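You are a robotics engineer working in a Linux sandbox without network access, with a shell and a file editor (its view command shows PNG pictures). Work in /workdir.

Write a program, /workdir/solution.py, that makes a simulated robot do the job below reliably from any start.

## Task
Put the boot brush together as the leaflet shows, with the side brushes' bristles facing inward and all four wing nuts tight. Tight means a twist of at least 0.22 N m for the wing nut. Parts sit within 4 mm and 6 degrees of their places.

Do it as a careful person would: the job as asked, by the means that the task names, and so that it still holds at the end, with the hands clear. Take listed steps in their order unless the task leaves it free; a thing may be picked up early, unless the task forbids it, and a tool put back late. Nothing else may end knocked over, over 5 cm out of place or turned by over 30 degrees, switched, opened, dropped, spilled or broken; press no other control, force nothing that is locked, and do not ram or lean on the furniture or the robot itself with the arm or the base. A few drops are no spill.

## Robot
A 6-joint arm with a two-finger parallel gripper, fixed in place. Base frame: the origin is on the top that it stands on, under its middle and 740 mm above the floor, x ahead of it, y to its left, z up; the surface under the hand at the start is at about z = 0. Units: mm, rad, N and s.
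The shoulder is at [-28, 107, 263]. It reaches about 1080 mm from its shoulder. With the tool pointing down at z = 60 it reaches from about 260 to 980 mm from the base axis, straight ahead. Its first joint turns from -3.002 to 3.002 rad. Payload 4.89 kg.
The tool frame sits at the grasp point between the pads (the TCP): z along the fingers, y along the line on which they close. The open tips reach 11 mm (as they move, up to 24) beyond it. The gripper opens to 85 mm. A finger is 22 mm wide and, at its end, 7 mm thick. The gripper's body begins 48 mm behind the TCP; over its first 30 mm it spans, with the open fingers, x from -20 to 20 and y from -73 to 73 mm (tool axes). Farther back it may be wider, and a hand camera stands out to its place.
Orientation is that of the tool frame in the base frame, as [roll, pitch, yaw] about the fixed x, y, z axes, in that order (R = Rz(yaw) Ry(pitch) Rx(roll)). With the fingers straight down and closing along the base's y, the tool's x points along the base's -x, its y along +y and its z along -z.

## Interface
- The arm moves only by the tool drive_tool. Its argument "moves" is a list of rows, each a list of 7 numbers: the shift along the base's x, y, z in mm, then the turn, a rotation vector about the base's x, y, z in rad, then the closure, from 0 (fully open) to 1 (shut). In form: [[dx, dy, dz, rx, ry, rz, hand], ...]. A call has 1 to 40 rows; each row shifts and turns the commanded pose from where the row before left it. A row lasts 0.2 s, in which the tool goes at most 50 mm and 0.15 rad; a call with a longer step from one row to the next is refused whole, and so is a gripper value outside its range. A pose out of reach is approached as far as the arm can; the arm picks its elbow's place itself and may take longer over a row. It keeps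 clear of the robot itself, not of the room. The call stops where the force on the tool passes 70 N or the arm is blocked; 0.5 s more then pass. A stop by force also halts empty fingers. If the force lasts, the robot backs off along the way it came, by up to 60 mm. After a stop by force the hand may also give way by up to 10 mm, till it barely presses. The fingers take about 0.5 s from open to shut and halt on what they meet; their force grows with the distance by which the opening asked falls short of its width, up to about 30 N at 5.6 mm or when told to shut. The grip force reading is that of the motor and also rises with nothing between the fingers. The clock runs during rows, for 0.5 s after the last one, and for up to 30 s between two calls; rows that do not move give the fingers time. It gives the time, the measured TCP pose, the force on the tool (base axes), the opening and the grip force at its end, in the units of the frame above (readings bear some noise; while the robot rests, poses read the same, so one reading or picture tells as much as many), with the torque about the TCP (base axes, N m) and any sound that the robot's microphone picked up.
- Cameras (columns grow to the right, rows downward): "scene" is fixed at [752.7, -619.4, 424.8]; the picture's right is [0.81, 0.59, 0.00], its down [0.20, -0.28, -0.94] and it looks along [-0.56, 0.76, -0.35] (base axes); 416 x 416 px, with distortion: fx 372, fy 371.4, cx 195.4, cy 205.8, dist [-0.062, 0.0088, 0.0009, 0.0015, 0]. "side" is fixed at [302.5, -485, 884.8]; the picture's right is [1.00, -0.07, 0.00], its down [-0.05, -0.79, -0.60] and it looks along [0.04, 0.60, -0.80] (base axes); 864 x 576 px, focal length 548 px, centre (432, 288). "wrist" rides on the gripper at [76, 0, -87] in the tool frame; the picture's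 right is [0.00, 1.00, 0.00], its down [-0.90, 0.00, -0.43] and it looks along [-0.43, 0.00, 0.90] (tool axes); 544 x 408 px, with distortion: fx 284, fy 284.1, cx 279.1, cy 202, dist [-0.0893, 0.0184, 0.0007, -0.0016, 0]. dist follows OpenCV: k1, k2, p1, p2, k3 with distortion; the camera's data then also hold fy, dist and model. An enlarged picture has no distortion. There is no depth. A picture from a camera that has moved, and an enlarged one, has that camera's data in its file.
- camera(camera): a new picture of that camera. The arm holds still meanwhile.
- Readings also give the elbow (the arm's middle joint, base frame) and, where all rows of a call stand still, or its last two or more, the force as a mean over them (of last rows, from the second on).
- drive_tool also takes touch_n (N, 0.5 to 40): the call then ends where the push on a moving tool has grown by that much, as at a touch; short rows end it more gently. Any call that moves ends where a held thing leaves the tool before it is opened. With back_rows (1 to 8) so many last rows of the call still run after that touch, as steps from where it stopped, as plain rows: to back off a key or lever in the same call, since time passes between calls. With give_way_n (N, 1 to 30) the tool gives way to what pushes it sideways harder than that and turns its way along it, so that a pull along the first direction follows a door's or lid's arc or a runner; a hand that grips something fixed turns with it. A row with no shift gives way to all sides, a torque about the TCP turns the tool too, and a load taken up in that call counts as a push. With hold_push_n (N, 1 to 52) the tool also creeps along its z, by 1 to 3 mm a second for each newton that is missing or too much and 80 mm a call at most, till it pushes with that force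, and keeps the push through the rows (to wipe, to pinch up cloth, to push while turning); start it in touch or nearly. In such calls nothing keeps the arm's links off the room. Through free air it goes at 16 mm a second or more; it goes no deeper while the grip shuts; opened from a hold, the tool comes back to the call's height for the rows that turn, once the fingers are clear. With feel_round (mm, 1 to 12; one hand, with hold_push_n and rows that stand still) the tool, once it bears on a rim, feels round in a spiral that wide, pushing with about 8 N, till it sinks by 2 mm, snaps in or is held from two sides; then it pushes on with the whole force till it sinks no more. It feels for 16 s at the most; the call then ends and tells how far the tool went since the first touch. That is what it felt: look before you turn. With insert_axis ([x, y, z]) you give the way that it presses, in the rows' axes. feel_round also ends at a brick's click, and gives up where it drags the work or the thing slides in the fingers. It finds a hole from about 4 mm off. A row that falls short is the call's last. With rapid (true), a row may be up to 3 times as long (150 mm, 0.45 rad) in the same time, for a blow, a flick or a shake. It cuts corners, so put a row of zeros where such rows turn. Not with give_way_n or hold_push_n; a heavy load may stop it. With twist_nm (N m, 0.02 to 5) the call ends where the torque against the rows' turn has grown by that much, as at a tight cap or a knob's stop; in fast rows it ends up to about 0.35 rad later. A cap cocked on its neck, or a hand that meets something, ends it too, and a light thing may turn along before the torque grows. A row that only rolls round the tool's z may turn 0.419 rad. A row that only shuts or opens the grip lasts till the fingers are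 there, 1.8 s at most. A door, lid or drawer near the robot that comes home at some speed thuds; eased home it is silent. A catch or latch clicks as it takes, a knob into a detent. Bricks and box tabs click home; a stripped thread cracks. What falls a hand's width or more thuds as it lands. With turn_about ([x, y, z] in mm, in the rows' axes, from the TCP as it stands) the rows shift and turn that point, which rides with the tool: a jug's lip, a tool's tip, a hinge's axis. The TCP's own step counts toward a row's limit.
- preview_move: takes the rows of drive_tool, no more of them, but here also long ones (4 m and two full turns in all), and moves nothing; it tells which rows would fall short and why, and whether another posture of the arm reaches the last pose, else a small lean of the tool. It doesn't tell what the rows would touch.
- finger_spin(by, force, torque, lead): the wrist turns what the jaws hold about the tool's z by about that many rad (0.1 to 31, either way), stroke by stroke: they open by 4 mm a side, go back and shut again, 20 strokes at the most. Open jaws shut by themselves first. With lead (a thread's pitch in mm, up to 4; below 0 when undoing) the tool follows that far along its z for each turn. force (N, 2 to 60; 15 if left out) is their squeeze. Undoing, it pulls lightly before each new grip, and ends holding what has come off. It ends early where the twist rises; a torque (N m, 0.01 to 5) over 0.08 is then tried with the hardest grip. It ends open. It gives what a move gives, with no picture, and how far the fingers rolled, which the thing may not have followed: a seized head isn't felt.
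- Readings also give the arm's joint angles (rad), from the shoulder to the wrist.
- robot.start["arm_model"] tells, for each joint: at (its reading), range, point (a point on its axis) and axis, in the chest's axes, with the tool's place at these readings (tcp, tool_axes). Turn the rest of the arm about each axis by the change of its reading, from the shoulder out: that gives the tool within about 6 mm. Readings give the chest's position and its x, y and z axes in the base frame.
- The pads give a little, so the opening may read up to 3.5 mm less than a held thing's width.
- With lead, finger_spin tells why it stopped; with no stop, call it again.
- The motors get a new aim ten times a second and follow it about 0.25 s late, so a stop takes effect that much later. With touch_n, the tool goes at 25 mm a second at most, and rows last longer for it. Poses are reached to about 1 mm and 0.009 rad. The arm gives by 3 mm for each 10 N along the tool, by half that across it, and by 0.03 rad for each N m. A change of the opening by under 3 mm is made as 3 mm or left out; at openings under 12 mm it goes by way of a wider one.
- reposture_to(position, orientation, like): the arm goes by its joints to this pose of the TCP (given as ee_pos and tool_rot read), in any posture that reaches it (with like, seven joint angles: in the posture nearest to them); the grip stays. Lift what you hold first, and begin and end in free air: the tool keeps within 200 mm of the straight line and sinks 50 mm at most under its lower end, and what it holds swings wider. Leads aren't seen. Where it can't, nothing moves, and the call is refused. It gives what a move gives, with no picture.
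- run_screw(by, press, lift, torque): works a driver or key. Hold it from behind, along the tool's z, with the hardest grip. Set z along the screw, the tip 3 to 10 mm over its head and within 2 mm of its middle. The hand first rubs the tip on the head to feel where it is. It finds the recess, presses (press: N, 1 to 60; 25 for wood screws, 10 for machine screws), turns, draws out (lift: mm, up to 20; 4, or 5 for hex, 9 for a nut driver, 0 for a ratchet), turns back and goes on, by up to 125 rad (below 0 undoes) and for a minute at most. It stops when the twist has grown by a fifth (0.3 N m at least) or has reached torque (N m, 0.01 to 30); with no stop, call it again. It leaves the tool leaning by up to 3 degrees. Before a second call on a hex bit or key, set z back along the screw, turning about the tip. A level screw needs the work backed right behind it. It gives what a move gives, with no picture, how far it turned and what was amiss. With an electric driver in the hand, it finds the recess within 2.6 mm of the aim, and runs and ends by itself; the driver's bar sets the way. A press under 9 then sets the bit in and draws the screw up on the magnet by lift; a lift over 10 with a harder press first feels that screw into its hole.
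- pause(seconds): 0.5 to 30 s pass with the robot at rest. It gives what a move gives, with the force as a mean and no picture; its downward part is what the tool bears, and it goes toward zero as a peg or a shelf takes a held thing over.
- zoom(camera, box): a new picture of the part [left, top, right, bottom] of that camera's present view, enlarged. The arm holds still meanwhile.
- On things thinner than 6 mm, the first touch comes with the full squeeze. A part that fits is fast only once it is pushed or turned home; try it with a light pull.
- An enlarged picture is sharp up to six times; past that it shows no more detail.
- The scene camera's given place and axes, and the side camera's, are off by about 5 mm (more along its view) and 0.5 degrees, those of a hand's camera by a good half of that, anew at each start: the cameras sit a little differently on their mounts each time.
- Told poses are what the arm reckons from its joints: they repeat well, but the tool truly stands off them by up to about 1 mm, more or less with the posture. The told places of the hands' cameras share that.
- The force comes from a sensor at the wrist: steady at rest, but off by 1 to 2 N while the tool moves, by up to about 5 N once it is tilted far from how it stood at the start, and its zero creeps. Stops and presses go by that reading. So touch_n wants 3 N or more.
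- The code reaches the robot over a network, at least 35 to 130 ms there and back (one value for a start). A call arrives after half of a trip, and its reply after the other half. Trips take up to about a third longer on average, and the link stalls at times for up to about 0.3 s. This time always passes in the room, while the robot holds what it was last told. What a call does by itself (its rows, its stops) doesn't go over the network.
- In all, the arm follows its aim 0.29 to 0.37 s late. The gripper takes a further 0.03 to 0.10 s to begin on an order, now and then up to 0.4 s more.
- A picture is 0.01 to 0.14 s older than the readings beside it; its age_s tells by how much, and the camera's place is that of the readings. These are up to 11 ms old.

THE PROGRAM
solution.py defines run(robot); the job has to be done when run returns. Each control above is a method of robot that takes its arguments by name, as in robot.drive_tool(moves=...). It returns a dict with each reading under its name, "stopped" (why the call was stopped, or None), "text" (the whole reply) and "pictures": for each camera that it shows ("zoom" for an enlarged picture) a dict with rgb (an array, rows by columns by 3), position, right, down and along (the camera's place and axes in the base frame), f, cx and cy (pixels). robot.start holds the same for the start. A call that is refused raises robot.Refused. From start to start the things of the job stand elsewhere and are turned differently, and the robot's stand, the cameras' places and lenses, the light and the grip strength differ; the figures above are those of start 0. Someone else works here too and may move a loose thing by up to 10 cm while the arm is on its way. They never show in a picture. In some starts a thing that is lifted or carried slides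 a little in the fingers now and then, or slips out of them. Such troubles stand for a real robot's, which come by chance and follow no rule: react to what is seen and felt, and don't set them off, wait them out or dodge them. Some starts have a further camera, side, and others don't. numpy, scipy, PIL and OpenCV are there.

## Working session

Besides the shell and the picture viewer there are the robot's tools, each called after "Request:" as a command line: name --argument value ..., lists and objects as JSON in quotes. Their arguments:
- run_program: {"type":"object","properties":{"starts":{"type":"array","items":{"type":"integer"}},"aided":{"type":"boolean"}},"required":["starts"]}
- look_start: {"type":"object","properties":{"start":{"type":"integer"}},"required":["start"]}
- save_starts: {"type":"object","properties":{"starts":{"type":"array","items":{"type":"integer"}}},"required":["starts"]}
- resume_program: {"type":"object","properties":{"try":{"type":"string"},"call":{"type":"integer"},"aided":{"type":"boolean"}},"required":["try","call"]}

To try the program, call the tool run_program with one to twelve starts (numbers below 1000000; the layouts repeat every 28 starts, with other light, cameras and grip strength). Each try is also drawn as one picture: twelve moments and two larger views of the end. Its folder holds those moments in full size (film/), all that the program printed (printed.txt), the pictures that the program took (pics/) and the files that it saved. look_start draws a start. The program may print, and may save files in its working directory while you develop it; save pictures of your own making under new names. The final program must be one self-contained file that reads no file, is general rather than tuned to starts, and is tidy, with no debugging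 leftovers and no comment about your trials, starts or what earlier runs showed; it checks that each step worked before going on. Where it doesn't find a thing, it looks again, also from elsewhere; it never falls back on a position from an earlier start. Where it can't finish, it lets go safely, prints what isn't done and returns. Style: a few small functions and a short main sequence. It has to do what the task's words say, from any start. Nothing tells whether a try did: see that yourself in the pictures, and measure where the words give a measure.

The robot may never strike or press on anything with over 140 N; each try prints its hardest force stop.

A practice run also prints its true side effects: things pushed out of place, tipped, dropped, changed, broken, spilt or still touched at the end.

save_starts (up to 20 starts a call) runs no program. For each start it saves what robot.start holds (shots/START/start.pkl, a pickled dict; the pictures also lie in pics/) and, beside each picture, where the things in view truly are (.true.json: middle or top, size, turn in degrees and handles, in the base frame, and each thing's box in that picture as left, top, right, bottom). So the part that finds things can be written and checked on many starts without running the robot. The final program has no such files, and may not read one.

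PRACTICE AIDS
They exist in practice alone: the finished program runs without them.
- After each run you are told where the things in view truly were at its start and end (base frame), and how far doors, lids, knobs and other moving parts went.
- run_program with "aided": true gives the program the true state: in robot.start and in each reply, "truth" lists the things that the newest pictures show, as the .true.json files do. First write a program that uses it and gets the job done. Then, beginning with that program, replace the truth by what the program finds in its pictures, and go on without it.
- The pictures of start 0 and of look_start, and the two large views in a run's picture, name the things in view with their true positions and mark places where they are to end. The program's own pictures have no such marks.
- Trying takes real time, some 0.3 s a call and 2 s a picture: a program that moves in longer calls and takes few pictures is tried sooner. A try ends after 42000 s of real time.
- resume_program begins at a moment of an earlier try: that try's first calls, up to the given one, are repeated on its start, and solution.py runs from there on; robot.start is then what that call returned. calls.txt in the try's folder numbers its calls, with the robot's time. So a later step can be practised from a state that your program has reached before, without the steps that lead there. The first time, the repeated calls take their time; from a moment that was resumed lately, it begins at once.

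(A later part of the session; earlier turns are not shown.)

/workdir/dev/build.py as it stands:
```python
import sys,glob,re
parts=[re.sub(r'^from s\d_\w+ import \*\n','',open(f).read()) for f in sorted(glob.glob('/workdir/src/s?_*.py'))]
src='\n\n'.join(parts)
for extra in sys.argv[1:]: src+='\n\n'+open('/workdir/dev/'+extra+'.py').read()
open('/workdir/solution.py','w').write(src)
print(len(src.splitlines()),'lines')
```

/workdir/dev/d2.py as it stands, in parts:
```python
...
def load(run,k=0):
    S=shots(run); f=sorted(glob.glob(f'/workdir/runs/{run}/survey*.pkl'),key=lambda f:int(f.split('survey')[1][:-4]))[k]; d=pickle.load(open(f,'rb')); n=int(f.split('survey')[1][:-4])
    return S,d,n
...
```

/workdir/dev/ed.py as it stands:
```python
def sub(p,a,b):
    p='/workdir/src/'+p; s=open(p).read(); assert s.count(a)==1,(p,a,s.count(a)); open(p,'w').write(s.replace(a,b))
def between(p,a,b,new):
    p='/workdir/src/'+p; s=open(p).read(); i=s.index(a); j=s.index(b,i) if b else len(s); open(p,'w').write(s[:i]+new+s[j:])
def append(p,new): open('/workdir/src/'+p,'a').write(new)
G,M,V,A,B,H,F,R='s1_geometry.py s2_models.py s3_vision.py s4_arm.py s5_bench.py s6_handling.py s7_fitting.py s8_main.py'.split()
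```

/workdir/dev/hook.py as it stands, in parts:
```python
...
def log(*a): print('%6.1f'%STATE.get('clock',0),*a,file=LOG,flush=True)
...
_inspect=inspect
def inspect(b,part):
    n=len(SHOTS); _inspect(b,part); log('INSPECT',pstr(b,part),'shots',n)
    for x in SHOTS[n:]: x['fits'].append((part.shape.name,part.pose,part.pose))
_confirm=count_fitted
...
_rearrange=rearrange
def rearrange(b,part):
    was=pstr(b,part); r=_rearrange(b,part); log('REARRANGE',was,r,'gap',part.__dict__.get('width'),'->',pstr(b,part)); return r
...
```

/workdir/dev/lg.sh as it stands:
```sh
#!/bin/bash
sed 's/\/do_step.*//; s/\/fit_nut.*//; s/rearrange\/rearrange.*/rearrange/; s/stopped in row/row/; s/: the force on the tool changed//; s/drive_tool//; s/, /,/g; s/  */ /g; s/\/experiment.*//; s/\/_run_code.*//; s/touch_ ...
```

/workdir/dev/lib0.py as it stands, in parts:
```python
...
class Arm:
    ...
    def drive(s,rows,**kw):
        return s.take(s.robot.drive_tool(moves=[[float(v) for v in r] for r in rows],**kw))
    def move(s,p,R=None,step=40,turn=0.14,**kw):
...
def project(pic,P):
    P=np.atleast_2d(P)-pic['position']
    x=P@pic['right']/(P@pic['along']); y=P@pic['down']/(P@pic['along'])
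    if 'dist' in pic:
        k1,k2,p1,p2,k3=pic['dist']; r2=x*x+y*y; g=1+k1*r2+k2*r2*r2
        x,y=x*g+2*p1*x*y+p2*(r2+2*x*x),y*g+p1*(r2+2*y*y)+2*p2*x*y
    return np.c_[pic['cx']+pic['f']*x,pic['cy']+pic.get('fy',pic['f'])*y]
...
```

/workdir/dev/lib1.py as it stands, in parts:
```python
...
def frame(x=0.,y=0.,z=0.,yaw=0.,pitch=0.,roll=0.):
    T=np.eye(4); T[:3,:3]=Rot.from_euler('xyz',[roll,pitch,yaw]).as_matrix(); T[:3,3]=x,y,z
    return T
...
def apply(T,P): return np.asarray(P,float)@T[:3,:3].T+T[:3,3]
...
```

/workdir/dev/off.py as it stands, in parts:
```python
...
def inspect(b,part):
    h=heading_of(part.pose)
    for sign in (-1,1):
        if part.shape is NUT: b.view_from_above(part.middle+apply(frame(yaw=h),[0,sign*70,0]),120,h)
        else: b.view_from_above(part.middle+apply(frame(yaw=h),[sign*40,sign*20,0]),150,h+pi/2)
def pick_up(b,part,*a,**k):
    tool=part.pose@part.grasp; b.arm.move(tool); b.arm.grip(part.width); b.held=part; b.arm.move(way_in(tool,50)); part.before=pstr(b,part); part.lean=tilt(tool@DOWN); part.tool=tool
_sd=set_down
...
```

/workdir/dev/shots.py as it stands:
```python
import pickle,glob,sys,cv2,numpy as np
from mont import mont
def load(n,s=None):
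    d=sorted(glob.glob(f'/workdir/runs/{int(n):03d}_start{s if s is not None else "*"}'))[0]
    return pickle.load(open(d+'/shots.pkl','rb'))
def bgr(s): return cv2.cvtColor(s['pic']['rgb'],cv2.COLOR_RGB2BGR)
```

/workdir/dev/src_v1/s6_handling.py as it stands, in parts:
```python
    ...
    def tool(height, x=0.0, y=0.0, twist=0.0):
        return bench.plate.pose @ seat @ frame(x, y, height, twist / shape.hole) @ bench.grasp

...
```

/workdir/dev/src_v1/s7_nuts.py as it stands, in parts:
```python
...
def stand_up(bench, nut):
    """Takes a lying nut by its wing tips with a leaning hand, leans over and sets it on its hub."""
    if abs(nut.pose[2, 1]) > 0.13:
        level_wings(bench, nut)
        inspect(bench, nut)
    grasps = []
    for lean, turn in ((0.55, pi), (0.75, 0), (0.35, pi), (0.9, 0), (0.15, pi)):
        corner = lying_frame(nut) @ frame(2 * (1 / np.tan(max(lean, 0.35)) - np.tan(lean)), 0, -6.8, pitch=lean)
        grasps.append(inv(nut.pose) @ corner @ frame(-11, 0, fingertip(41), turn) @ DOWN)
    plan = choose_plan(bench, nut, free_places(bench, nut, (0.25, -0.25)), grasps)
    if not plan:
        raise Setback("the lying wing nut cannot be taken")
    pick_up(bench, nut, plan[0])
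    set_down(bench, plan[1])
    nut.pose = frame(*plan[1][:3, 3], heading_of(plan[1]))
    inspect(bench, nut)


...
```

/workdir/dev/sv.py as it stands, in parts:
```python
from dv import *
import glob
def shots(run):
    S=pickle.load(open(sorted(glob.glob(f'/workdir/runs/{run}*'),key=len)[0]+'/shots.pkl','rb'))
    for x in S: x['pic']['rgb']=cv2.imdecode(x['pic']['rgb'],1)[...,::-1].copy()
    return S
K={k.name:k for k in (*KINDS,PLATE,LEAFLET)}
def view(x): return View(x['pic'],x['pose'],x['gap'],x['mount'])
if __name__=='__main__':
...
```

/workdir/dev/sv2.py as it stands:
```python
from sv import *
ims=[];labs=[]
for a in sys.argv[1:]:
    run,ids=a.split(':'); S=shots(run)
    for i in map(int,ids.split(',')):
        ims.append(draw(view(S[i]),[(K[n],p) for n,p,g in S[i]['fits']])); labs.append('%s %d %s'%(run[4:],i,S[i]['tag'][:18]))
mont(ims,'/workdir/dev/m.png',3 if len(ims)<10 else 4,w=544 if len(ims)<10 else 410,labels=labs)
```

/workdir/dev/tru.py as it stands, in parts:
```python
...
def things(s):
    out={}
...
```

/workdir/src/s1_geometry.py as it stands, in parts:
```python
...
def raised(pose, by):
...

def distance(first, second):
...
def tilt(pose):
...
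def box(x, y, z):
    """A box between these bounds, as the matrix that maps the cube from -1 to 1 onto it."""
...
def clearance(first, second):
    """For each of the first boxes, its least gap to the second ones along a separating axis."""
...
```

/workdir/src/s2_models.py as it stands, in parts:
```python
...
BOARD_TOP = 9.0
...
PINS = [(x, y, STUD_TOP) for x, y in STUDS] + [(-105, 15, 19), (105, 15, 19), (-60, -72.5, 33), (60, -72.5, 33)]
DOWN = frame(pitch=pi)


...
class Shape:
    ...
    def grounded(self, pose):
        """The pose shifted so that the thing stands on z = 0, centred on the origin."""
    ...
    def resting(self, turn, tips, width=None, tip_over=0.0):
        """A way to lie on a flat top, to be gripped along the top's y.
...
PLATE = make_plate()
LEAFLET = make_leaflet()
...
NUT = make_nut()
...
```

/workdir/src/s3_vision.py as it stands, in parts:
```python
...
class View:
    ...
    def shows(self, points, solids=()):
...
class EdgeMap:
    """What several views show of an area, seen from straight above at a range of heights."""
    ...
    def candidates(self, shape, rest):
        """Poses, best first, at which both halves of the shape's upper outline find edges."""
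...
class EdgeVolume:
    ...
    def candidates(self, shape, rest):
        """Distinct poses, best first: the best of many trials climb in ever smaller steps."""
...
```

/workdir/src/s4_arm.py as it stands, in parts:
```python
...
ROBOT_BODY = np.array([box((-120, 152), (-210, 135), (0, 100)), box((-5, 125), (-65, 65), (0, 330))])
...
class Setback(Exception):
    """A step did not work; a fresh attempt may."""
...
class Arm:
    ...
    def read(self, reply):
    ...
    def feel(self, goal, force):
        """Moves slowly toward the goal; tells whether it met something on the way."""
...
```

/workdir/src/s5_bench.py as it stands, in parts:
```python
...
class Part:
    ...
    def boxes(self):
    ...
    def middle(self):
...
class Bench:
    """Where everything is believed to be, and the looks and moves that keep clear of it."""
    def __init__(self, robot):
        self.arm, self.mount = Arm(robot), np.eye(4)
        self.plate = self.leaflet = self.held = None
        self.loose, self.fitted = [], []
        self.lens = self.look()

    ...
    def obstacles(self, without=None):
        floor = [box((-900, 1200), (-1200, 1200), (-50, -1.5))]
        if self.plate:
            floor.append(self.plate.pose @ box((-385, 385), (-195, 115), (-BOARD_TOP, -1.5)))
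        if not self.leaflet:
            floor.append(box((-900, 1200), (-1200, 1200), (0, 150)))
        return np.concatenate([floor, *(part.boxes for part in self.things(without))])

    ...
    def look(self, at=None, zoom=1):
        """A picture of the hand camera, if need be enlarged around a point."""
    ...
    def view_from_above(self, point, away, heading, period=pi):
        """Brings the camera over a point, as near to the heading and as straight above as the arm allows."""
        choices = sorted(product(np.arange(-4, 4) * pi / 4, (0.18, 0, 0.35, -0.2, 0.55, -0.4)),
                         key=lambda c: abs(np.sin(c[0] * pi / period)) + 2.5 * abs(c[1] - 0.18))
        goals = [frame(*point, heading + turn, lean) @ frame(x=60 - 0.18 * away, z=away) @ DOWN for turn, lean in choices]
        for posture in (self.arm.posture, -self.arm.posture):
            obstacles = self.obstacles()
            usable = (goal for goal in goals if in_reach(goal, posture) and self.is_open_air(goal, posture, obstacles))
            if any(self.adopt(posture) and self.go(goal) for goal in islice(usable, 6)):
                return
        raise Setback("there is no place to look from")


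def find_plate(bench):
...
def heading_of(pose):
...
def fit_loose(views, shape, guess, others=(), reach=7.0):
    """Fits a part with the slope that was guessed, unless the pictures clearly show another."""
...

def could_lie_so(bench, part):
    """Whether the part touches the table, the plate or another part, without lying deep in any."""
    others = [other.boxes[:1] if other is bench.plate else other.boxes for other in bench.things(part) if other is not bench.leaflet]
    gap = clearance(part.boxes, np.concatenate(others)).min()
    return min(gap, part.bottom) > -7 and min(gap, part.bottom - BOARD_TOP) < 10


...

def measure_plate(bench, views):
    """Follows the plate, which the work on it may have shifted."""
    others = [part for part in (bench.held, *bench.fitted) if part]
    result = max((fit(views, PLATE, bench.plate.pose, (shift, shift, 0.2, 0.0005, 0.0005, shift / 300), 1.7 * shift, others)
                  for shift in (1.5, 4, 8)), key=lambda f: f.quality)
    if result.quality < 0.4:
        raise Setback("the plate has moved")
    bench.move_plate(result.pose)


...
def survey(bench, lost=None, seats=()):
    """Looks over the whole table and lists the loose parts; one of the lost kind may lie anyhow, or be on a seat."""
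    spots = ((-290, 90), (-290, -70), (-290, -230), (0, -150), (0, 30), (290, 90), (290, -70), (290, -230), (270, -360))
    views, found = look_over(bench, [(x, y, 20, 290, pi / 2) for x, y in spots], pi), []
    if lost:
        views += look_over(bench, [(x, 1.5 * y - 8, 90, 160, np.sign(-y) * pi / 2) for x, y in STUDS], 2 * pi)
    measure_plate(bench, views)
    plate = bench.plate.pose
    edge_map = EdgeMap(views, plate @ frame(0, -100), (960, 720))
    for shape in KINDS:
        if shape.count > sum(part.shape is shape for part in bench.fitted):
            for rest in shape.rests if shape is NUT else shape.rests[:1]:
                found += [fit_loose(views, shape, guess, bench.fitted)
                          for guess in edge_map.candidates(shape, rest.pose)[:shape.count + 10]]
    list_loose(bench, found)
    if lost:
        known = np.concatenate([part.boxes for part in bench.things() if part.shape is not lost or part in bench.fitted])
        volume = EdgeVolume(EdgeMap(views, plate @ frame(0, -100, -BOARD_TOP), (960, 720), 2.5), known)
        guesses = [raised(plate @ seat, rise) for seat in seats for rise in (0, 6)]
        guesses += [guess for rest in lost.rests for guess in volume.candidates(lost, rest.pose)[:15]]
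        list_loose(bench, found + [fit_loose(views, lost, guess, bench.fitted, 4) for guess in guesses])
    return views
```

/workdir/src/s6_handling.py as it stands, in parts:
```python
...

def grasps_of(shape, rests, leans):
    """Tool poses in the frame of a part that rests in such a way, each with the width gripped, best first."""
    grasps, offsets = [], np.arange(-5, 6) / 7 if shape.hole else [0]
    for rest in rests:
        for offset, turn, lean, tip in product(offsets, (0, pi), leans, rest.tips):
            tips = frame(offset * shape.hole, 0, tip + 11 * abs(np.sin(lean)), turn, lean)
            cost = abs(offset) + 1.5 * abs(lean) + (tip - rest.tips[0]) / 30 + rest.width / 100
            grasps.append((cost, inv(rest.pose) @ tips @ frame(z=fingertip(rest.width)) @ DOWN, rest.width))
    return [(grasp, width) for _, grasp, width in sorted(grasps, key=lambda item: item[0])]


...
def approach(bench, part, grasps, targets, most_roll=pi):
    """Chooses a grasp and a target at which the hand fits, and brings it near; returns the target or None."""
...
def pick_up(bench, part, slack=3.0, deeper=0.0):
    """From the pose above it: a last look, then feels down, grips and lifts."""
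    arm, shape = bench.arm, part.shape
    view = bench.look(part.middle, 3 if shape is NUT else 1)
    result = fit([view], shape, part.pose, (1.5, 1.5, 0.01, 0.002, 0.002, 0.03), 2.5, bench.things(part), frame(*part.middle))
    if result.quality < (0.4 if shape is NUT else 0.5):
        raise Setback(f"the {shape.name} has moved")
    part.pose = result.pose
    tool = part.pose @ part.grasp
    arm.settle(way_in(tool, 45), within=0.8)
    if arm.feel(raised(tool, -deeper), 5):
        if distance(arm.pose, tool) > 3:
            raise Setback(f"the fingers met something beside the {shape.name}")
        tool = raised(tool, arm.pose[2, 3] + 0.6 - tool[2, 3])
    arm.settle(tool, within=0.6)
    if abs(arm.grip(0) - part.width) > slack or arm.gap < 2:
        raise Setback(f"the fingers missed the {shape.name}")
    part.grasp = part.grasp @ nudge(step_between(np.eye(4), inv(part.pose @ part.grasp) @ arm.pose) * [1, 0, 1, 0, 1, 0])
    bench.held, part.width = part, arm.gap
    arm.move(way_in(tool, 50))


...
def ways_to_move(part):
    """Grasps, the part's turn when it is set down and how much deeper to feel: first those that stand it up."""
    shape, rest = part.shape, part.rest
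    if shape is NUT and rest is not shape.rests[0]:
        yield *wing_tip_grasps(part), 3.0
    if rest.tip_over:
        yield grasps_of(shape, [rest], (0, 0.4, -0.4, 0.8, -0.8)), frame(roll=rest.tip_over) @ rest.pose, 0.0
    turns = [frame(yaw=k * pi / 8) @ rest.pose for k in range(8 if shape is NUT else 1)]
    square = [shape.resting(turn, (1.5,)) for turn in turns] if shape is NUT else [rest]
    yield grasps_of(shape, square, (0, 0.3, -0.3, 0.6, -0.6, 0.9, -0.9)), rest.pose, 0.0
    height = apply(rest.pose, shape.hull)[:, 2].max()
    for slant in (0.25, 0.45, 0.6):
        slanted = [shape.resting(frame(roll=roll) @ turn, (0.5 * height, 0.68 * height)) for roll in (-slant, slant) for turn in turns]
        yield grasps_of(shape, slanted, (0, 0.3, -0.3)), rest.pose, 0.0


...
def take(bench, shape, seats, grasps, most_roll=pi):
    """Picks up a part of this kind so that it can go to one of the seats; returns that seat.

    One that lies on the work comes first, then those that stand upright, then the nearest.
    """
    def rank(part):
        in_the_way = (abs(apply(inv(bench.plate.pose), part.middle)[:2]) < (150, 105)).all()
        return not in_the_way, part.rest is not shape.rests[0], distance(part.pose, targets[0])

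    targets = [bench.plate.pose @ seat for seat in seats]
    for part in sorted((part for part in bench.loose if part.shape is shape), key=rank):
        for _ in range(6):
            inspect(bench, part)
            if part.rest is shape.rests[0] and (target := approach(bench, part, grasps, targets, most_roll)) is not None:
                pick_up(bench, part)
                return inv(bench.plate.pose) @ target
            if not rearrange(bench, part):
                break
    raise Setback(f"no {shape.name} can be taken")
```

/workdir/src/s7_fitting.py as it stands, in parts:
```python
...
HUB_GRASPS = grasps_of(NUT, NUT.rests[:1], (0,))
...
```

```bash
cd /workdir; grep -h "pick_up/rearrange" runs/021_start{33,45,50,52}/log.txt | grep touch_n | sed 's/\/do_step.*//; s/pick_up.*//; s/stopped in row/row/; s/: the force on the tool changed//; s/drive_tool//; s/, /,/g; s/  */ /g' | cut -c1-150; sed -n '815,821p' runs/021_start33/calls.txt | cut -c1-400
```

```text
 269.0 #377 {'touch_n': 5} -> [208.6,-69.5,46.8] F [-0.9,1.5,0.2] M [-0.19,-0.08,0.11] gap 55.9 
 393.4 #447 {'touch_n': 5} -> [226.7,-105.9,55.0] F [-1.2,0.2,0.9] M [-0.04,-0.15,-0.01] gap 58.1 
 851.1 #776 {'touch_n': 5} -> [244.7,106.8,35.8] F [-0.8,-0.2,-1.1] M [0.02,-0.11,-0.01] gap 36.7 
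 890.4 #819 {'touch_n': 5} -> row 14 [293.4,175.7,34.6] F [1.1,-0.8,-0.8] M [0.06,0.06,0.01] gap 57.1 
1020.3 #879 {'touch_n': 5} -> row 13 [295.1,172.2,32.4] F [-0.6,-0.6,-0.3] M [0.09,-0.04,-0.01] gap 57.1 
1132.1 #935 {'touch_n': 5} -> [293.8,172.4,33.4] F [-0.2,-0.3,-1.4] M [0.01,0.0,0.03] gap 57.1 
1330.4 #1062 {'touch_n': 5} -> [275.5,274.3,34.7] F [-1.8,-0.6,-0.3] M [0.11,-0.2,-0.05] gap 57.1 
1648.8 #1251 {'touch_n': 5} -> row 12 [117.2,231.1,25.0] F [-1.3,0.1,-0.8] M [0.02,-0.17,0.05] gap 51.1 
1846.0 #1381 {'touch_n': 5} -> [274.6,328.1,30.8] F [0.6,-1.1,-2.0] M [0.04,0.03,0.0] gap 46.1 
2139.1 #1532 {'touch_n': 5} -> [265.8,238.8,31.7] F [-1.7,-0.5,-1.4] M [0.08,-0.22,0.0] gap 56.9 
2174.7 #1556 {'touch_n': 5} -> [297.5,235.4,31.3] F [-2.2,-1.0,-0.4] M [0.19,-0.31,-0.06] gap 56.9 
2209.8 #1581 {'touch_n': 5} -> [302.9,242.4,36.3] F [-2.4,0.0,-1.6] M [0.05,-0.28,-0.08] gap 56.9 
 558.1 #354 {'touch_n': 5} -> [283.1,153.4,35.2] F [0.1,0.3,0.0] M [-0.02,0.03,0.01] gap 57.2 
 782.3 #488 {'touch_n': 5} -> row 13 [224.7,242.2,33.7] F [0.7,0.8,1.4] M [-0.06,0.08,0.04] gap 57.2 
 940.2 #568 {'touch_n': 5} -> [224.6,247.4,34.5] F [0.3,0.4,0.0] M [-0.02,0.06,0.01] gap 36.4 
 986.1 #593 {'touch_n': 5} -> row 12 [246.9,256.2,34.3] F [0.3,0.9,0.1] M [-0.14,0.13,0.04] gap 57.2 
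1192.7 #720 {'touch_n': 5} -> [85.4,173.9,34.7] F [0.3,1.1,0.3] M [-0.11,0.07,-0.02] gap 56.4 
1330.5 #783 {'touch_n': 5} -> [163.5,289.7,34.7] F [-0.4,1.1,3.2] M [-0.15,-0.03,0.0] gap 57.2 
1635.4 #954 {'touch_n': 5} -> [98.4,182.5,24.4] F [1.1,2.3,-0.6] M [-0.26,0.14,0.05] gap 44.4 
1678.9 #979 {'touch_n': 5} -> row 12 [230.1,266.4,35.6] F [-0.1,0.9,0.4] M [-0.04,0.02,-0.02] gap 57.2 
 414.8 #255 {'touch_n': 5} -> [242.0,359.4,50.9] F [1.1,-0.5,1.6] M [0.08,0.13,0.02] gap 46.1 
 456.8 #279 {'touch_n': 5} -> [467.6,-129.9,48.6] F [0.3,-0.3,2.6] M [0.22,0.18,0.03] gap 46.1 
 911.7 #579 {'touch_n': 5} -> row 13 [46.3,378.1,34.4] F [-0.5,-0.8,1.0] M [0.13,-0.16,-0.02] gap 57.2 
1047.9 #698 {'touch_n': 5} -> [44.3,377.6,35.4] F [-0.3,-1.2,1.3] M [0.18,-0.1,-0.02] gap 57.2 
1243.7 #823 {'touch_n': 5} -> row 12 [8.0,260.6,30.1] F [-0.2,-0.5,2.5] M [0.21,-0.12,-0.03] gap 57.2 
 659.7 #481 {'touch_n': 5} -> row 13 [182.0,250.1,35.1] F [-1.5,-0.2,0.2] M [0.03,-0.22,-0.02] gap 57.4 
 849.9 #606 {'touch_n': 5} -> row 13 [-15.7,291.0,28.9] F [0.5,0.4,0.1] M [0.01,0.1,0.03] gap 46.2 
1032.5 #724 {'touch_n': 5} -> row 12 [-3.1,381.2,32.9] F [0.0,-0.4,1.2] M [0.05,-0.02,0.0] gap 57.4 
815 884.0 s drive_tool
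816 884.8 s drive_tool
817 885.6 s drive_tool
818 886.8 s drive_tool
819 890.4 s drive_tool
820 891.4 s drive_tool
821 894.7 s drive_tool
```

```bash
cd /workdir/dev; python3 sv2.py 021_start33:104,120 021_start45:99 021_start50:90,115,129,130,116,118
```

```text
(no output)
```

View /workdir/dev/m.png

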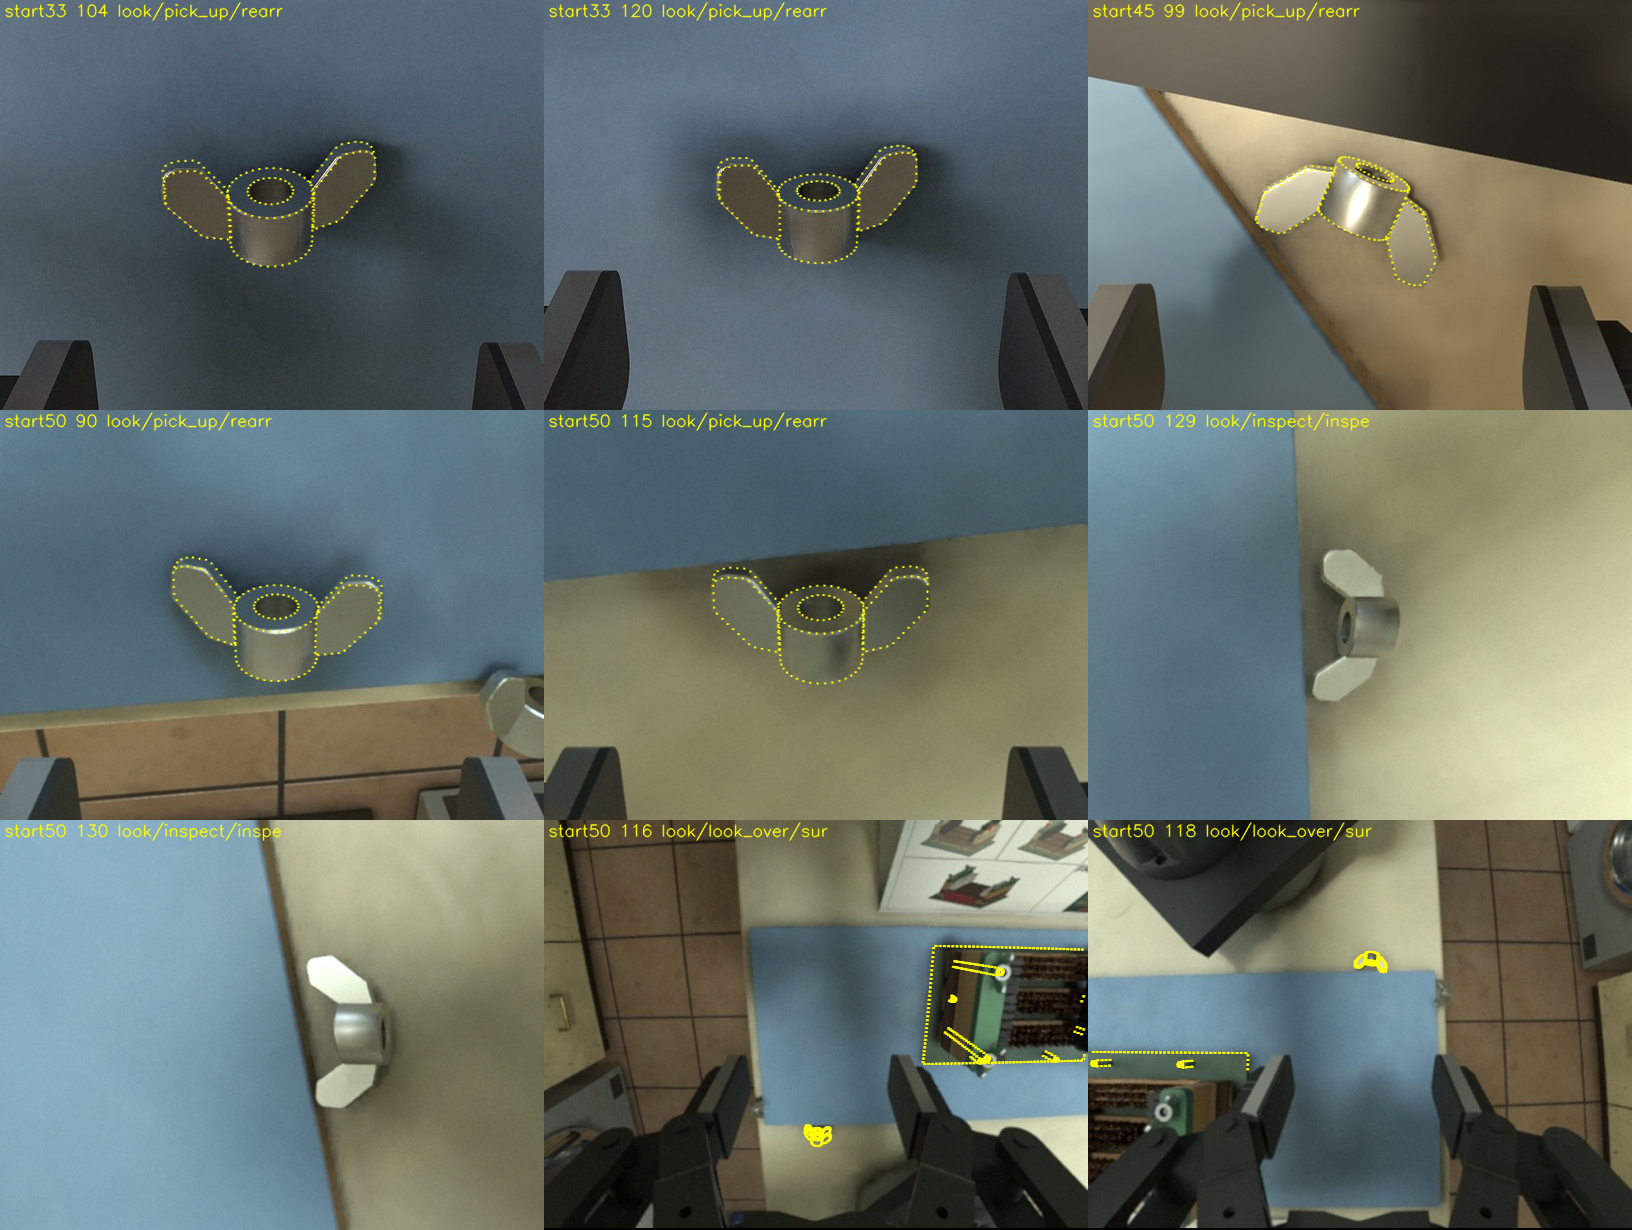

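```bash
cd /workdir/dev; cat dv.py | head -40; cat > d8.py <<'E'
from d2 import *
import time
def test(run,k,target,nv):
    S,d,n=load(run,k); views=[view(x) for x in S[n:n+nv]]; P=d['plate']
    em=EdgeMap(views,P@frame(0,-100),(960,720)); fitted=[Part(K[a],p) for a,p in d['fitted']]
    out=[]
    for r,rest in enumerate(NUT.rests):
        c=em.candidates(NUT,rest.pose)
        hit=[i for i,g in enumerate(c) if norm(apply(inv(P),Part(NUT,g).middle)[:2]-target)<15][:2]
        for i in hit:
            q,p=fit_loose(views,NUT,c[i],fitted); out.append('r%d #%d/%d q%.2f z%.0f t%.0f'%(r,i,len(c),q,p.bottom,np.degrees(tilt(p.pose))))
    print(run,k,out,flush=True)
    return views,P
if __name__=='__main__':
    ims=[]
    for run,k,t,nv in [('021_start50',0,(-395,-162),9),('021_start50',2,(-395,-162),13),('021_start50',3,(-395,-162),13),('021_start33',6,(-313,-72),13),('021_start33',7,(-313,-72),13),('021_start45',2,(-327,-218),13)]:
        views,P=test(run,k,t,nv); p=apply(P,[*t,0])
        for v in [v for v in views if v.shows(p[None])[0]][:3]:
            u=v.project(p).astype(int); im=cv2.copyMakeBorder(v.picture['rgb'],40,40,40,40,0)[u[1]:u[1]+80,u[0]:u[0]+80]; ims.append(cv2.resize(im,(240,240),interpolation=cv2.INTER_CUBIC))
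    ims+=[ims[0]*0]*(-len(ims)%6)
    cv2.imwrite('m.png',np.vstack([np.hstack(ims[i:i+6]) for i in range(0,len(ims),6)])[...,::-1])
E
python3 d8.py
```

```text
import sys; sys.path.insert(0,'/workdir/src')
from s8_main import *
from shots import *; import time
def truths(S):
    out={}
    for x in S:
        for t in x['truth'] or []: out[(t['name'],tuple(np.round(np.array(t['centre'])/5)))]=t
    return list(out.values())
def draw(view,items,z=1,col=(0,255,255)):
    im=cv2.resize(cv2.cvtColor(view.picture['rgb'],cv2.COLOR_RGB2BGR),None,fx=z,fy=z,interpolation=cv2.INTER_CUBIC)
    for shape,T in items:
        p=apply(T,facing_edges(shape,apply(inv(T),view.eye))[:,:3]); p=p[view.shows(p)]
        for u,v in (view.project(p)+.5)*z-.5: cv2.circle(im,(int(round(u*8)),int(round(v*8))),4,col,-1,cv2.LINE_AA,3)
    return im
021_start50 0 ['r0 #12/68 q0.30 z8 t0', 'r0 #37/68 q0.27 z8 t0', 'r1 #95/203 q0.21 z12 t90', 'r1 #182/203 q0.25 z9 t90', 'r2 #48/217 q0.33 z9 t99', 'r2 #88/217 q0.33 z10 t90', 'r3 #18/55 q0.22 z9 t129', 'r3 #45/55 q0.24 z6 t129']
021_start50 2 ['r0 #10/22 q0.21 z9 t0', 'r3 #12/14 q0.30 z5 t129']
021_start50 3 ['r0 #4/13 q0.20 z6 t0', 'r3 #11/12 q0.28 z3 t129']
021_start33 6 ['r0 #4/20 q0.33 z7 t0', 'r0 #10/20 q0.27 z6 t0', 'r1 #3/71 q0.25 z7 t90', 'r2 #5/67 q0.26 z9 t90', 'r3 #4/8 q0.26 z4 t129', 'r3 #5/8 q0.28 z8 t129']
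021_start33 7 ['r0 #11/18 q0.33 z9 t0', 'r0 #16/18 q0.30 z8 t0', 'r1 #1/78 q0.35 z12 t90', 'r1 #3/78 q0.28 z3 t90', 'r2 #3/73 q0.28 z6 t90', 'r2 #34/73 q0.33 z8 t90', 'r3 #6/12 q0.30 z5 t129']
021_start45 2 ['r1 #1/61 q0.37 z6 t90', 'r2 #1/56 q0.31 z9 t90']
```

View /workdir/dev/m.png

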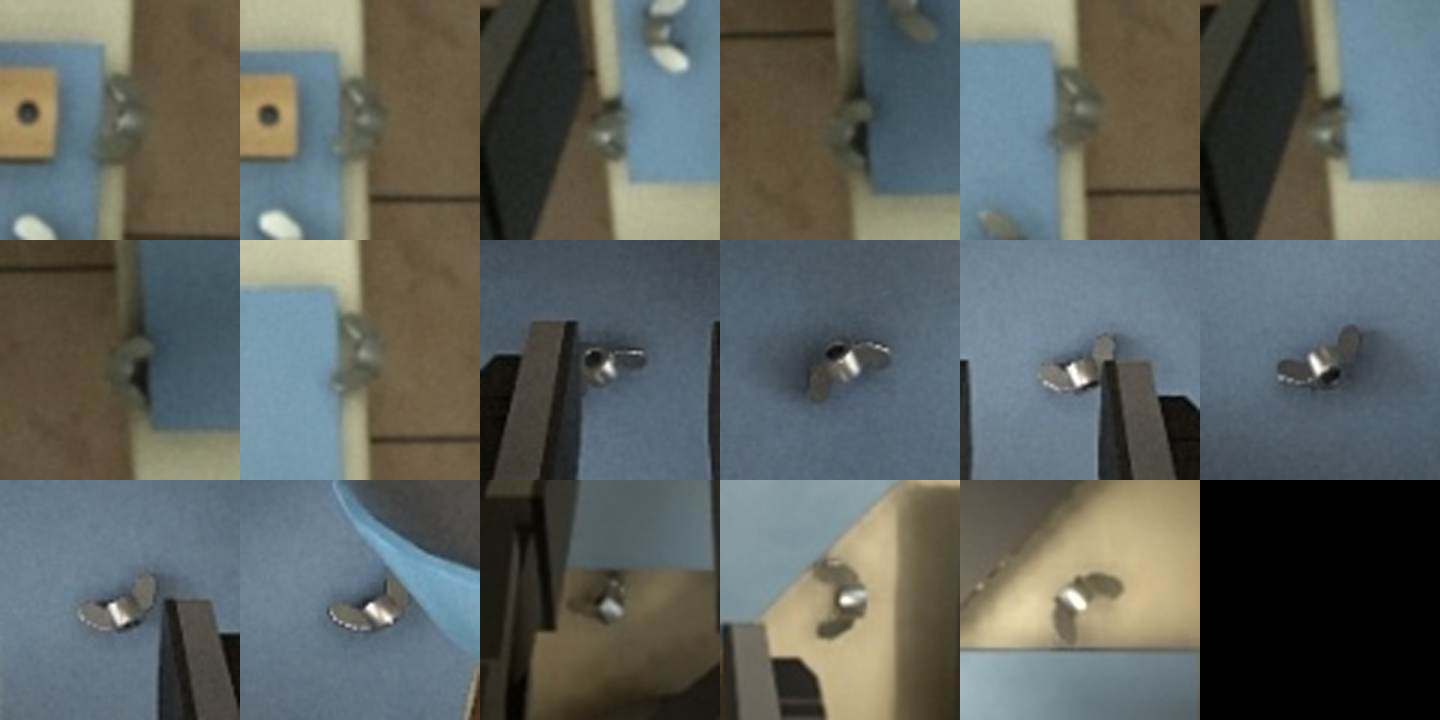

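```bash
cd /workdir/dev; rm -rf src_v3; cp -r ../src src_v3; cat > p1.py <<'E'
from ed import *
between(B,'def could_lie_so(','def measure_plate(','''def could_lie_so(bench, part, others):
    """Whether the part touches the table, the board, the plate or a bar, without lying deep in anything."""
    others = [other for other in others if other not in (part, bench.plate, bench.leaflet)]
    ground = [TABLE, bench.plate.pose @ BOARD, bench.plate.boxes[0]]
    gaps = clearance(np.array([*ground, *(block for other in others if other.shape is not NUT for block in other.boxes)]), part.boxes)
    return -7 < gaps.min() < 7 and all(clearance(part.boxes, other.boxes).min() > -3 for other in others if other.shape is NUT)


def list_loose(bench, found):
    """Keeps the best fits, as many of each kind as there are, that leave room for one another; returns the doubtful rest."""
    bench.loose, doubtful = [], []
    for quality, part in sorted(found, key=lambda item: -item[0]):
        known = [other for other in bench.things() if other.shape is part.shape]
        if len(known) < part.shape.count and could_lie_so(bench, part, bench.things()):
            if quality > (0.4 if part.shape is NUT else 0.55):
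                bench.loose.append(part)
            elif all(distance(part.pose, other.pose) > 35 for other in known + doubtful if other.shape is part.shape):
                doubtful.append(part)
    return doubtful


''')
sub(B,'''        floor = [box((-900, 1200), (-1200, 1200), (-50, -1.5))]
        if self.plate:
            floor.append(self.plate.pose @ box((-385, 385), (-195, 115), (-BOARD_TOP, -1.5)))
''','''        floor = [raised(TABLE, -1.5)]
        if self.plate:
            floor.append(raised(self.plate.pose @ BOARD, -1.5))
''')
sub(M,'DOWN = frame(pitch=pi)\n','''TABLE = box((-900, 1200), (-1200, 1200), (-200, 0))
BOARD = box((-385, 385), (-195, 115), (-50, 0))
DOWN = frame(pitch=pi)
''')
sub(B,'''        list_loose(bench, found + [fit_loose(views, lost, guess, bench.fitted, 4) for guess in guesses])
    return views
''','''        doubtful = list_loose(bench, found + [fit_loose(views, lost, guess, bench.fitted, 4) for guess in guesses])
        bench.doubtful = [part for part in doubtful if part.shape is lost]
    return views
''')
sub(B,'self.loose, self.fitted = [], []','self.loose, self.fitted, self.doubtful = [], [], []')
E
python3 p1.py; cat > d9.py <<'E'
from d2 import *
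import time,s5_bench
def replay(run,k,lost,nv=13):
    S,d,n=load(run,k); views=[view(x) for x in S[n:n+nv]]
    b=Bench.__new__(Bench); b.held=None; b.plate=Part(PLATE,d['plate']); b.leaflet=d['leaflet'] is not None and Part(LEAFLET,d['leaflet']) or None; b.fitted=[Part(K[a],p) for a,p in d['fitted']]; b.loose=[]; b.doubtful=[]
    it=iter([views[:9],views[9:]]); s5_bench.look_over=lambda *a:next(it)
    survey(b,lost); return b
def pstr(b,p):
    P=inv(b.plate.pose); return '%s(%d,%d,%.0f|%d)'%(p.shape.name[:2],*apply(P,p.middle)[:2].round(),p.bottom-9,np.degrees(tilt(p.pose)))
if __name__=='__main__':
    for a in sys.argv[1:]:
        run,k,x,y=a.split(':'); t=time.time(); b=replay(run,int(k),NUT)
        r=[i for i,p in enumerate(b.doubtful) if norm(apply(inv(b.plate.pose),p.middle)[:2]-[float(x),float(y)])<25]
        print(a,'%.0fs'%(time.time()-t),'rank',r,'of',len(b.doubtful),'LOOSE',*[pstr(b,p) for p in b.loose],'DOUBT',*[pstr(b,p) for p in b.doubtful[:6]],flush=True)
E
(python3 d9.py 021_start50:2:-395:-162 021_start50:3:-395:-162 021_start50:5:-395:-162 > o1.txt & python3 d9.py 021_start33:6:-313:-72 021_start33:7:-313:-72 021_start45:2:-327:-218 > o2.txt; wait); cat o1.txt o2.txt
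```

```text
021_start50:2:-395:-162 93s rank [1] of 10 LOOSE mu(238,-85,-1|0) wi(-297,-213,-9|91) wi(-358,-102,-1|103) DOUBT wi(-400,-241,-2|97) wi(-396,-162,-4|129) wi(-461,-241,-1|89) wi(-459,-346,-0|89) wi(144,143,-3|0) wi(-465,196,-1|90)
021_start50:3:-395:-162 79s rank [3] of 13 LOOSE mu(237,-85,-0|0) wi(-297,-212,-8|89) DOUBT wi(-401,-244,-2|73) wi(-471,213,-6|2) wi(137,151,-4|129) wi(-399,-164,-6|129) wi(-468,-228,-0|89) wi(472,214,0|90)
021_start50:5:-395:-162 90s rank [1] of 12 LOOSE mu(237,-85,-1|0) wi(-297,-213,-10|93) DOUBT wi(-269,-204,1|89) wi(-387,-174,2|0) wi(-144,245,-0|89) wi(459,-401,-1|89) wi(471,215,-0|89) wi(-476,214,0|90)
021_start33:6:-313:-72 95s rank [0] of 13 LOOSE mu(269,-91,1|0) DOUBT wi(-315,-70,-2|0) wi(14,-417,-2|90) wi(468,-429,-0|89) wi(-473,173,-3|89) wi(-184,-304,-4|0) wi(400,-421,0|90)
021_start33:7:-313:-72 79s rank [1] of 13 LOOSE mu(269,-91,1|0) DOUBT wi(-17,-425,-1|89) wi(-313,-64,3|89) wi(75,-416,-14|12) wi(471,-429,-0|90) wi(40,-404,-6|96) wi(-111,-347,-2|90)
021_start45:2:-327:-218 92s rank [] of 0 LOOSE mu(302,-106,-0|0) wi(-363,-74,-1|90) wi(-327,-219,-12|88) DOUBT
```

```bash
cd /workdir/dev; cat > p1.py <<'E'
from ed import *
between(H,'def inspect(','def grasps_of(','''def locate(bench, part, views):
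    """The best pose of a part around its place, or None; a nut that fits none of its rests may lean on something."""
    shape, others, found = part.shape, bench.things(part), []
    size, cell, least = (100, 1.0, 0.45) if shape is NUT else (340, 2.0, 0.55)
    edge_map = EdgeMap(views, frame(*part.middle[:2], part.bottom + 3), (size, size), cell)
    leaning = [NUT.grounded(frame(roll=roll) @ frame(yaw=spin)) for roll, spin in product(np.arange(1, 6) / 2, np.arange(-3, 4) * 0.4)]
    for attitudes, count in (([rest.pose for rest in shape.rests], 3), (leaning, 1)):
        guesses = [part.pose, *(raised(guess, -3) for turn in attitudes for guess in edge_map.candidates(shape, turn)[:count])]
        found += [fit_loose(views, shape, guess, others, 4) for guess in guesses]
        quality, best = max((item for item in found if could_lie_so(bench, item[1], others)), key=lambda item: item[0], default=(0, part))
        if shape is not NUT or quality > 0.6:
            break
    return best.pose if quality > least else None


def inspect(bench, part):
    """Measures a part in two close views and corrects the list of loose parts; tells whether it is there."""
    views, heading = [], heading_of(part.pose)
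    for sign in (-1, 1):
        if part.shape is NUT:
            bench.view_from_above(part.middle + apply(frame(yaw=heading), [0, sign * 70, 0]), 120, heading)
            views.append(bench.look(part.middle, 3))
        else:
            bench.view_from_above(part.middle + apply(frame(yaw=heading), [sign * 40, sign * 20, 0]), 150, heading + pi / 2)
            views.append(bench.look())
    bench.loose, bench.doubtful = ([other for other in parts if other is not part] for parts in (bench.loose, bench.doubtful))
    if (pose := locate(bench, part, views)) is not None:
        part.pose = pose
        bench.loose.append(part)
    return pose is not None


''')
sub(H,'''        if distance(arm.pose, tool) > 3:
''','''        if arm.pose[2, 3] > tool[2, 3] + 3:
''')
between(H,'    turns = [frame(yaw=k * pi / 8)','def rearrange(','''    lying = part.pose if shape is NUT else rest.pose
    turns = [frame(yaw=k * pi / 8) @ lying for k in range(8 if shape is NUT else 1)]
    height = np.ptp(apply(lying, shape.hull)[:, 2])
    square = [shape.resting(turn, (1.5, 0.3 * height)) for turn in turns] if shape is NUT else [rest]
    yield grasps_of(shape, square, (0, 0.3, -0.3, 0.6, -0.6, 0.9, -0.9)), lying, 0.0
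    for slant in (0.25, 0.45, 0.6):
        slanted = [shape.resting(frame(roll=roll) @ turn, (0.5 * height, 0.68 * height)) for roll in (-slant, slant) for turn in turns]
        yield grasps_of(shape, slanted, (0, 0.3, -0.3)), lying, 0.0


''')
between(H,'    One that lies on the work comes first',None,'''    One that lies on the work comes first, then those that stand upright, then the nearest, and last the doubtful ones.
    """
    def rank(part):
        in_the_way = (abs(apply(inv(bench.plate.pose), part.middle)[:2]) < (150, 105)).all()
        return not in_the_way, part.rest is not shape.rests[0], distance(part.pose, targets[0])

    targets = [bench.plate.pose @ seat for seat in seats]
    listed, doubtful = ([part for part in parts if part.shape is shape] for parts in (bench.loose, bench.doubtful))
    for part in sorted(listed, key=rank) + doubtful[:6]:
        for _ in range(6):
            if not inspect(bench, part):
                break
            if part.rest is shape.rests[0] and (target := approach(bench, part, grasps, targets, most_roll)) is not None:
                pick_up(bench, part)
                return inv(bench.plate.pose) @ target
            if not rearrange(bench, part):
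                break
    raise Setback(f"no {shape.name} can be taken")
''')
sub(F,'''        inspect(bench, nut)
        if approach(bench, nut, HUB_GRASPS, [nut.pose], 0.14) is None or bench.arm.feel(raised(nut.pose @ nut.grasp, 2), 5):
''','''        if (not inspect(bench, nut) or approach(bench, nut, HUB_GRASPS, [nut.pose], 0.14) is None
                or bench.arm.feel(raised(nut.pose @ nut.grasp, 2), 5)):
''')
sub(B,'''                return
        raise Setback("there is no place to look from")
''','''                return
''')
sub(B,'''that leave room for one another; returns the doubtful rest."""
    bench.loose, doubtful = [], []
''','''that leave room for one another; weak ones count as doubtful."""
    bench.loose, bench.doubtful = [], []
''')
sub(B,'''for other in known + doubtful if other.shape is part.shape):
                doubtful.append(part)
    return doubtful
''','''for other in known + bench.doubtful if other.shape is part.shape):
                bench.doubtful.append(part)
''')
sub(B,'''        doubtful = list_loose(bench, found + [fit_loose(views, lost, guess, bench.fitted, 4) for guess in guesses])
        bench.doubtful = [part for part in doubtful if part.shape is lost]
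''','''        list_loose(bench, found + [fit_loose(views, lost, guess, bench.fitted, 4) for guess in guesses])
''')
sub(B,'''    return -7 < gaps.min() < 7 and all(clearance(part.boxes, other.boxes).min() > -3 for other in others if other.shape is NUT)
''','''    apart = np.concatenate([ROBOT_BODY, *(other.boxes for other in others if other.shape is NUT)])
    return -7 < gaps.min() < 7 and clearance(part.boxes, apart).min() > -3
''')
E
python3 p1.py; python3 - <<'E'
s=open('/workdir/dev/hook.py').read()
s=s.replace("""n=len(SHOTS); _inspect(b,part); log('INSPECT',pstr(b,part),'shots',n)
    for x in SHOTS[n:]: x['fits'].append((part.shape.name,part.pose,part.pose))""","""n=len(SHOTS); r=_inspect(b,part); log('INSPECT' if r else 'INSPECT-FAILED',pstr(b,part),'shots',n)
    for x in SHOTS[n:]: x['fits'].append((part.shape.name,part.pose,part.pose))
    return r""")
open('/workdir/dev/hook.py','w').write(s)
s=open('/workdir/dev/off.py').read()
s=s.replace("150,h+pi/2)\n","150,h+pi/2)\n    return True\n"); open('/workdir/dev/off.py','w').write(s)
E
cat > d10.py <<'E'
from d9 import *
import s6_handling,re
def bench_at(run):
    S,d,n=load(run,0); b=Bench.__new__(Bench); b.held=None; b.plate=Part(PLATE,d['plate']); b.leaflet=None; b.fitted=[]; b.loose=[]; return S,b
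fl=s6_handling.fit_loose; Q=[]
def spy(*a):
    r=fl(*a); Q.append(r[0]); return r
s6_handling.fit_loose=spy
for run in sys.argv[1:]:
    S,b=bench_at(run); out=[]
    for i,x in enumerate(S):
        if 'inspect' in x['tag'] and 'inspect' in S[i-1]['tag'] and x['pic']['f']>500 and x['fits'] and S[i-1]['fits'] and np.allclose(x['fits'][-1][1],S[i-1]['fits'][-1][1]):
            p=Part(NUT,frame(4,-3,3)@x['fits'][-1][1]@frame(yaw=1,roll=.5)); Q.clear(); t=time.time(); r=locate(b,p,[view(S[i-1]),view(x)])
            out.append('%d:q%.2f/%.2f t%d %s %.0fs'%(i,max(Q[:13]),max(Q),np.degrees(tilt(x['fits'][-1][1])),None if r is None else '%.1f'%norm(Part(NUT,r).middle-Part(NUT,x['fits'][-1][1]).middle),time.time()-t))
    print(run,*out,sep='; ')
E
(python3 d10.py 021_start33 021_start52 > o1.txt & python3 d10.py 021_start45 021_start50 > o2.txt; wait); cat o1.txt o2.txt
```

```text
021_start33; 100:q0.65/0.65 t90 0.1 2s; 103:q0.67/0.67 t89 0.0 2s; 119:q0.57/0.58 t89 0.1 13s; 135:q0.52/0.52 t90 0.1 13s; 138:q0.72/0.72 t0 0.0 2s; 144:q0.68/0.68 t90 0.2 2s; 147:q0.62/0.62 t0 0.0 2s; 163:q0.67/0.67 t0 0.0 2s; 169:q0.69/0.69 t90 0.0 2s; 172:q0.64/0.64 t0 0.0 2s; 178:q0.79/0.79 t81 0.1 2s; 220:q0.56/0.57 t127 0.2 13s; 223:q0.74/0.74 t129 0.1 2s; 226:q0.53/0.68 t89 0.0 12s; 229:q0.70/0.70 t0 0.0 1s
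021_start52; 61:q0.65/0.65 t0 0.0 2s; 67:q0.64/0.64 t90 0.1 2s; 70:q0.60/0.60 t0 0.0 2s; 76:q0.63/0.63 t89 0.1 2s; 79:q0.55/0.55 t0 0.0 12s; 85:q0.62/0.62 t89 0.0 2s; 88:q0.62/0.62 t0 0.0 1s
021_start45; 61:q0.72/0.72 t89 0.0 2s; 64:q0.70/0.70 t0 0.0 2s; 70:q0.59/0.60 t90 0.1 14s; 86:q0.69/0.69 t90 0.1 2s; 89:q0.64/0.64 t89 0.1 2s; 92:q0.70/0.70 t0 0.0 2s; 98:q0.74/0.74 t88 0.0 2s; 114:q0.71/0.71 t89 0.1 2s; 117:q0.66/0.66 t0 0.0 2s; 136:q0.70/0.70 t89 0.0 2s; 139:q0.63/0.63 t89 0.1 2s; 155:q0.65/0.65 t0 0.0 2s
021_start50; 83:q0.63/0.63 t0 0.0 2s; 89:q0.56/0.58 t90 0.1 13s; 105:q0.62/0.62 t90 0.0 2s; 108:q0.65/0.65 t0 0.0 1s; 114:q0.65/0.65 t90 0.0 2s
```

```bash
cd /workdir; python3 dev/build.py; cd dev; (python3 off.py 4 5 8 16 > o1.txt &  python3 off.py 17 22 24 > o2.txt; wait); cat o1.txt o2.txt | sed 's/wing([^;]*l0\.[0-2]>[^;]*;\?//g' | cut -c1-250; cd ..; python3 dev/build.py hook; free -m; nproc
```

```text
1297 lines
4 4s flips 2   wing(-342,129|16|89) l0.3>wing(-312,72|-28|89); 
5 17s flips 2 sole(0,-148|0|0) l0.5>sole(0,30|89|0);    wing(-394,-66|91|89) l0.3>wing(-320,-34|1|89);  mud (270,-90|0|0) lean 0.6
8 4s flips 1 wing(-174,-60|-5|89) l0.4>wing(-202,8|145|0);   
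16 4s flips 1  wing(-298,-230|12|89) l0.4>wing(-322,-157|145|0)
17 5s flips 6    wing(-329,-217|-146|89) l0.9>wing(-268,-48|-101|89);  
22 4s flips 3 sole(0,-147|0|0) lean 0.6; sole(-245,-162|0|0) lean 0.6;  wing(-299,-209|173|89) l0.4>wing(-322,-102|145|0); wing(-395,-162|74|89) l0.3>wing(-328,-88|29|89); wing(-324,-94|29|89) l0.4>wing(-322,-102|124|0)
24 3s flips 1 sole(0,-147|0|0) lean 0.6; sole(-245,-162|0|0) lean 0.6;  wing(-341,-205|171|89) l0.3>wing(-308,-90|-54|89);  
1369 lines
               total        used        free      shared  buff/cache   available
Mem:            3984         294        3651          13         257        3690
Swap:              0           0           0
2
```

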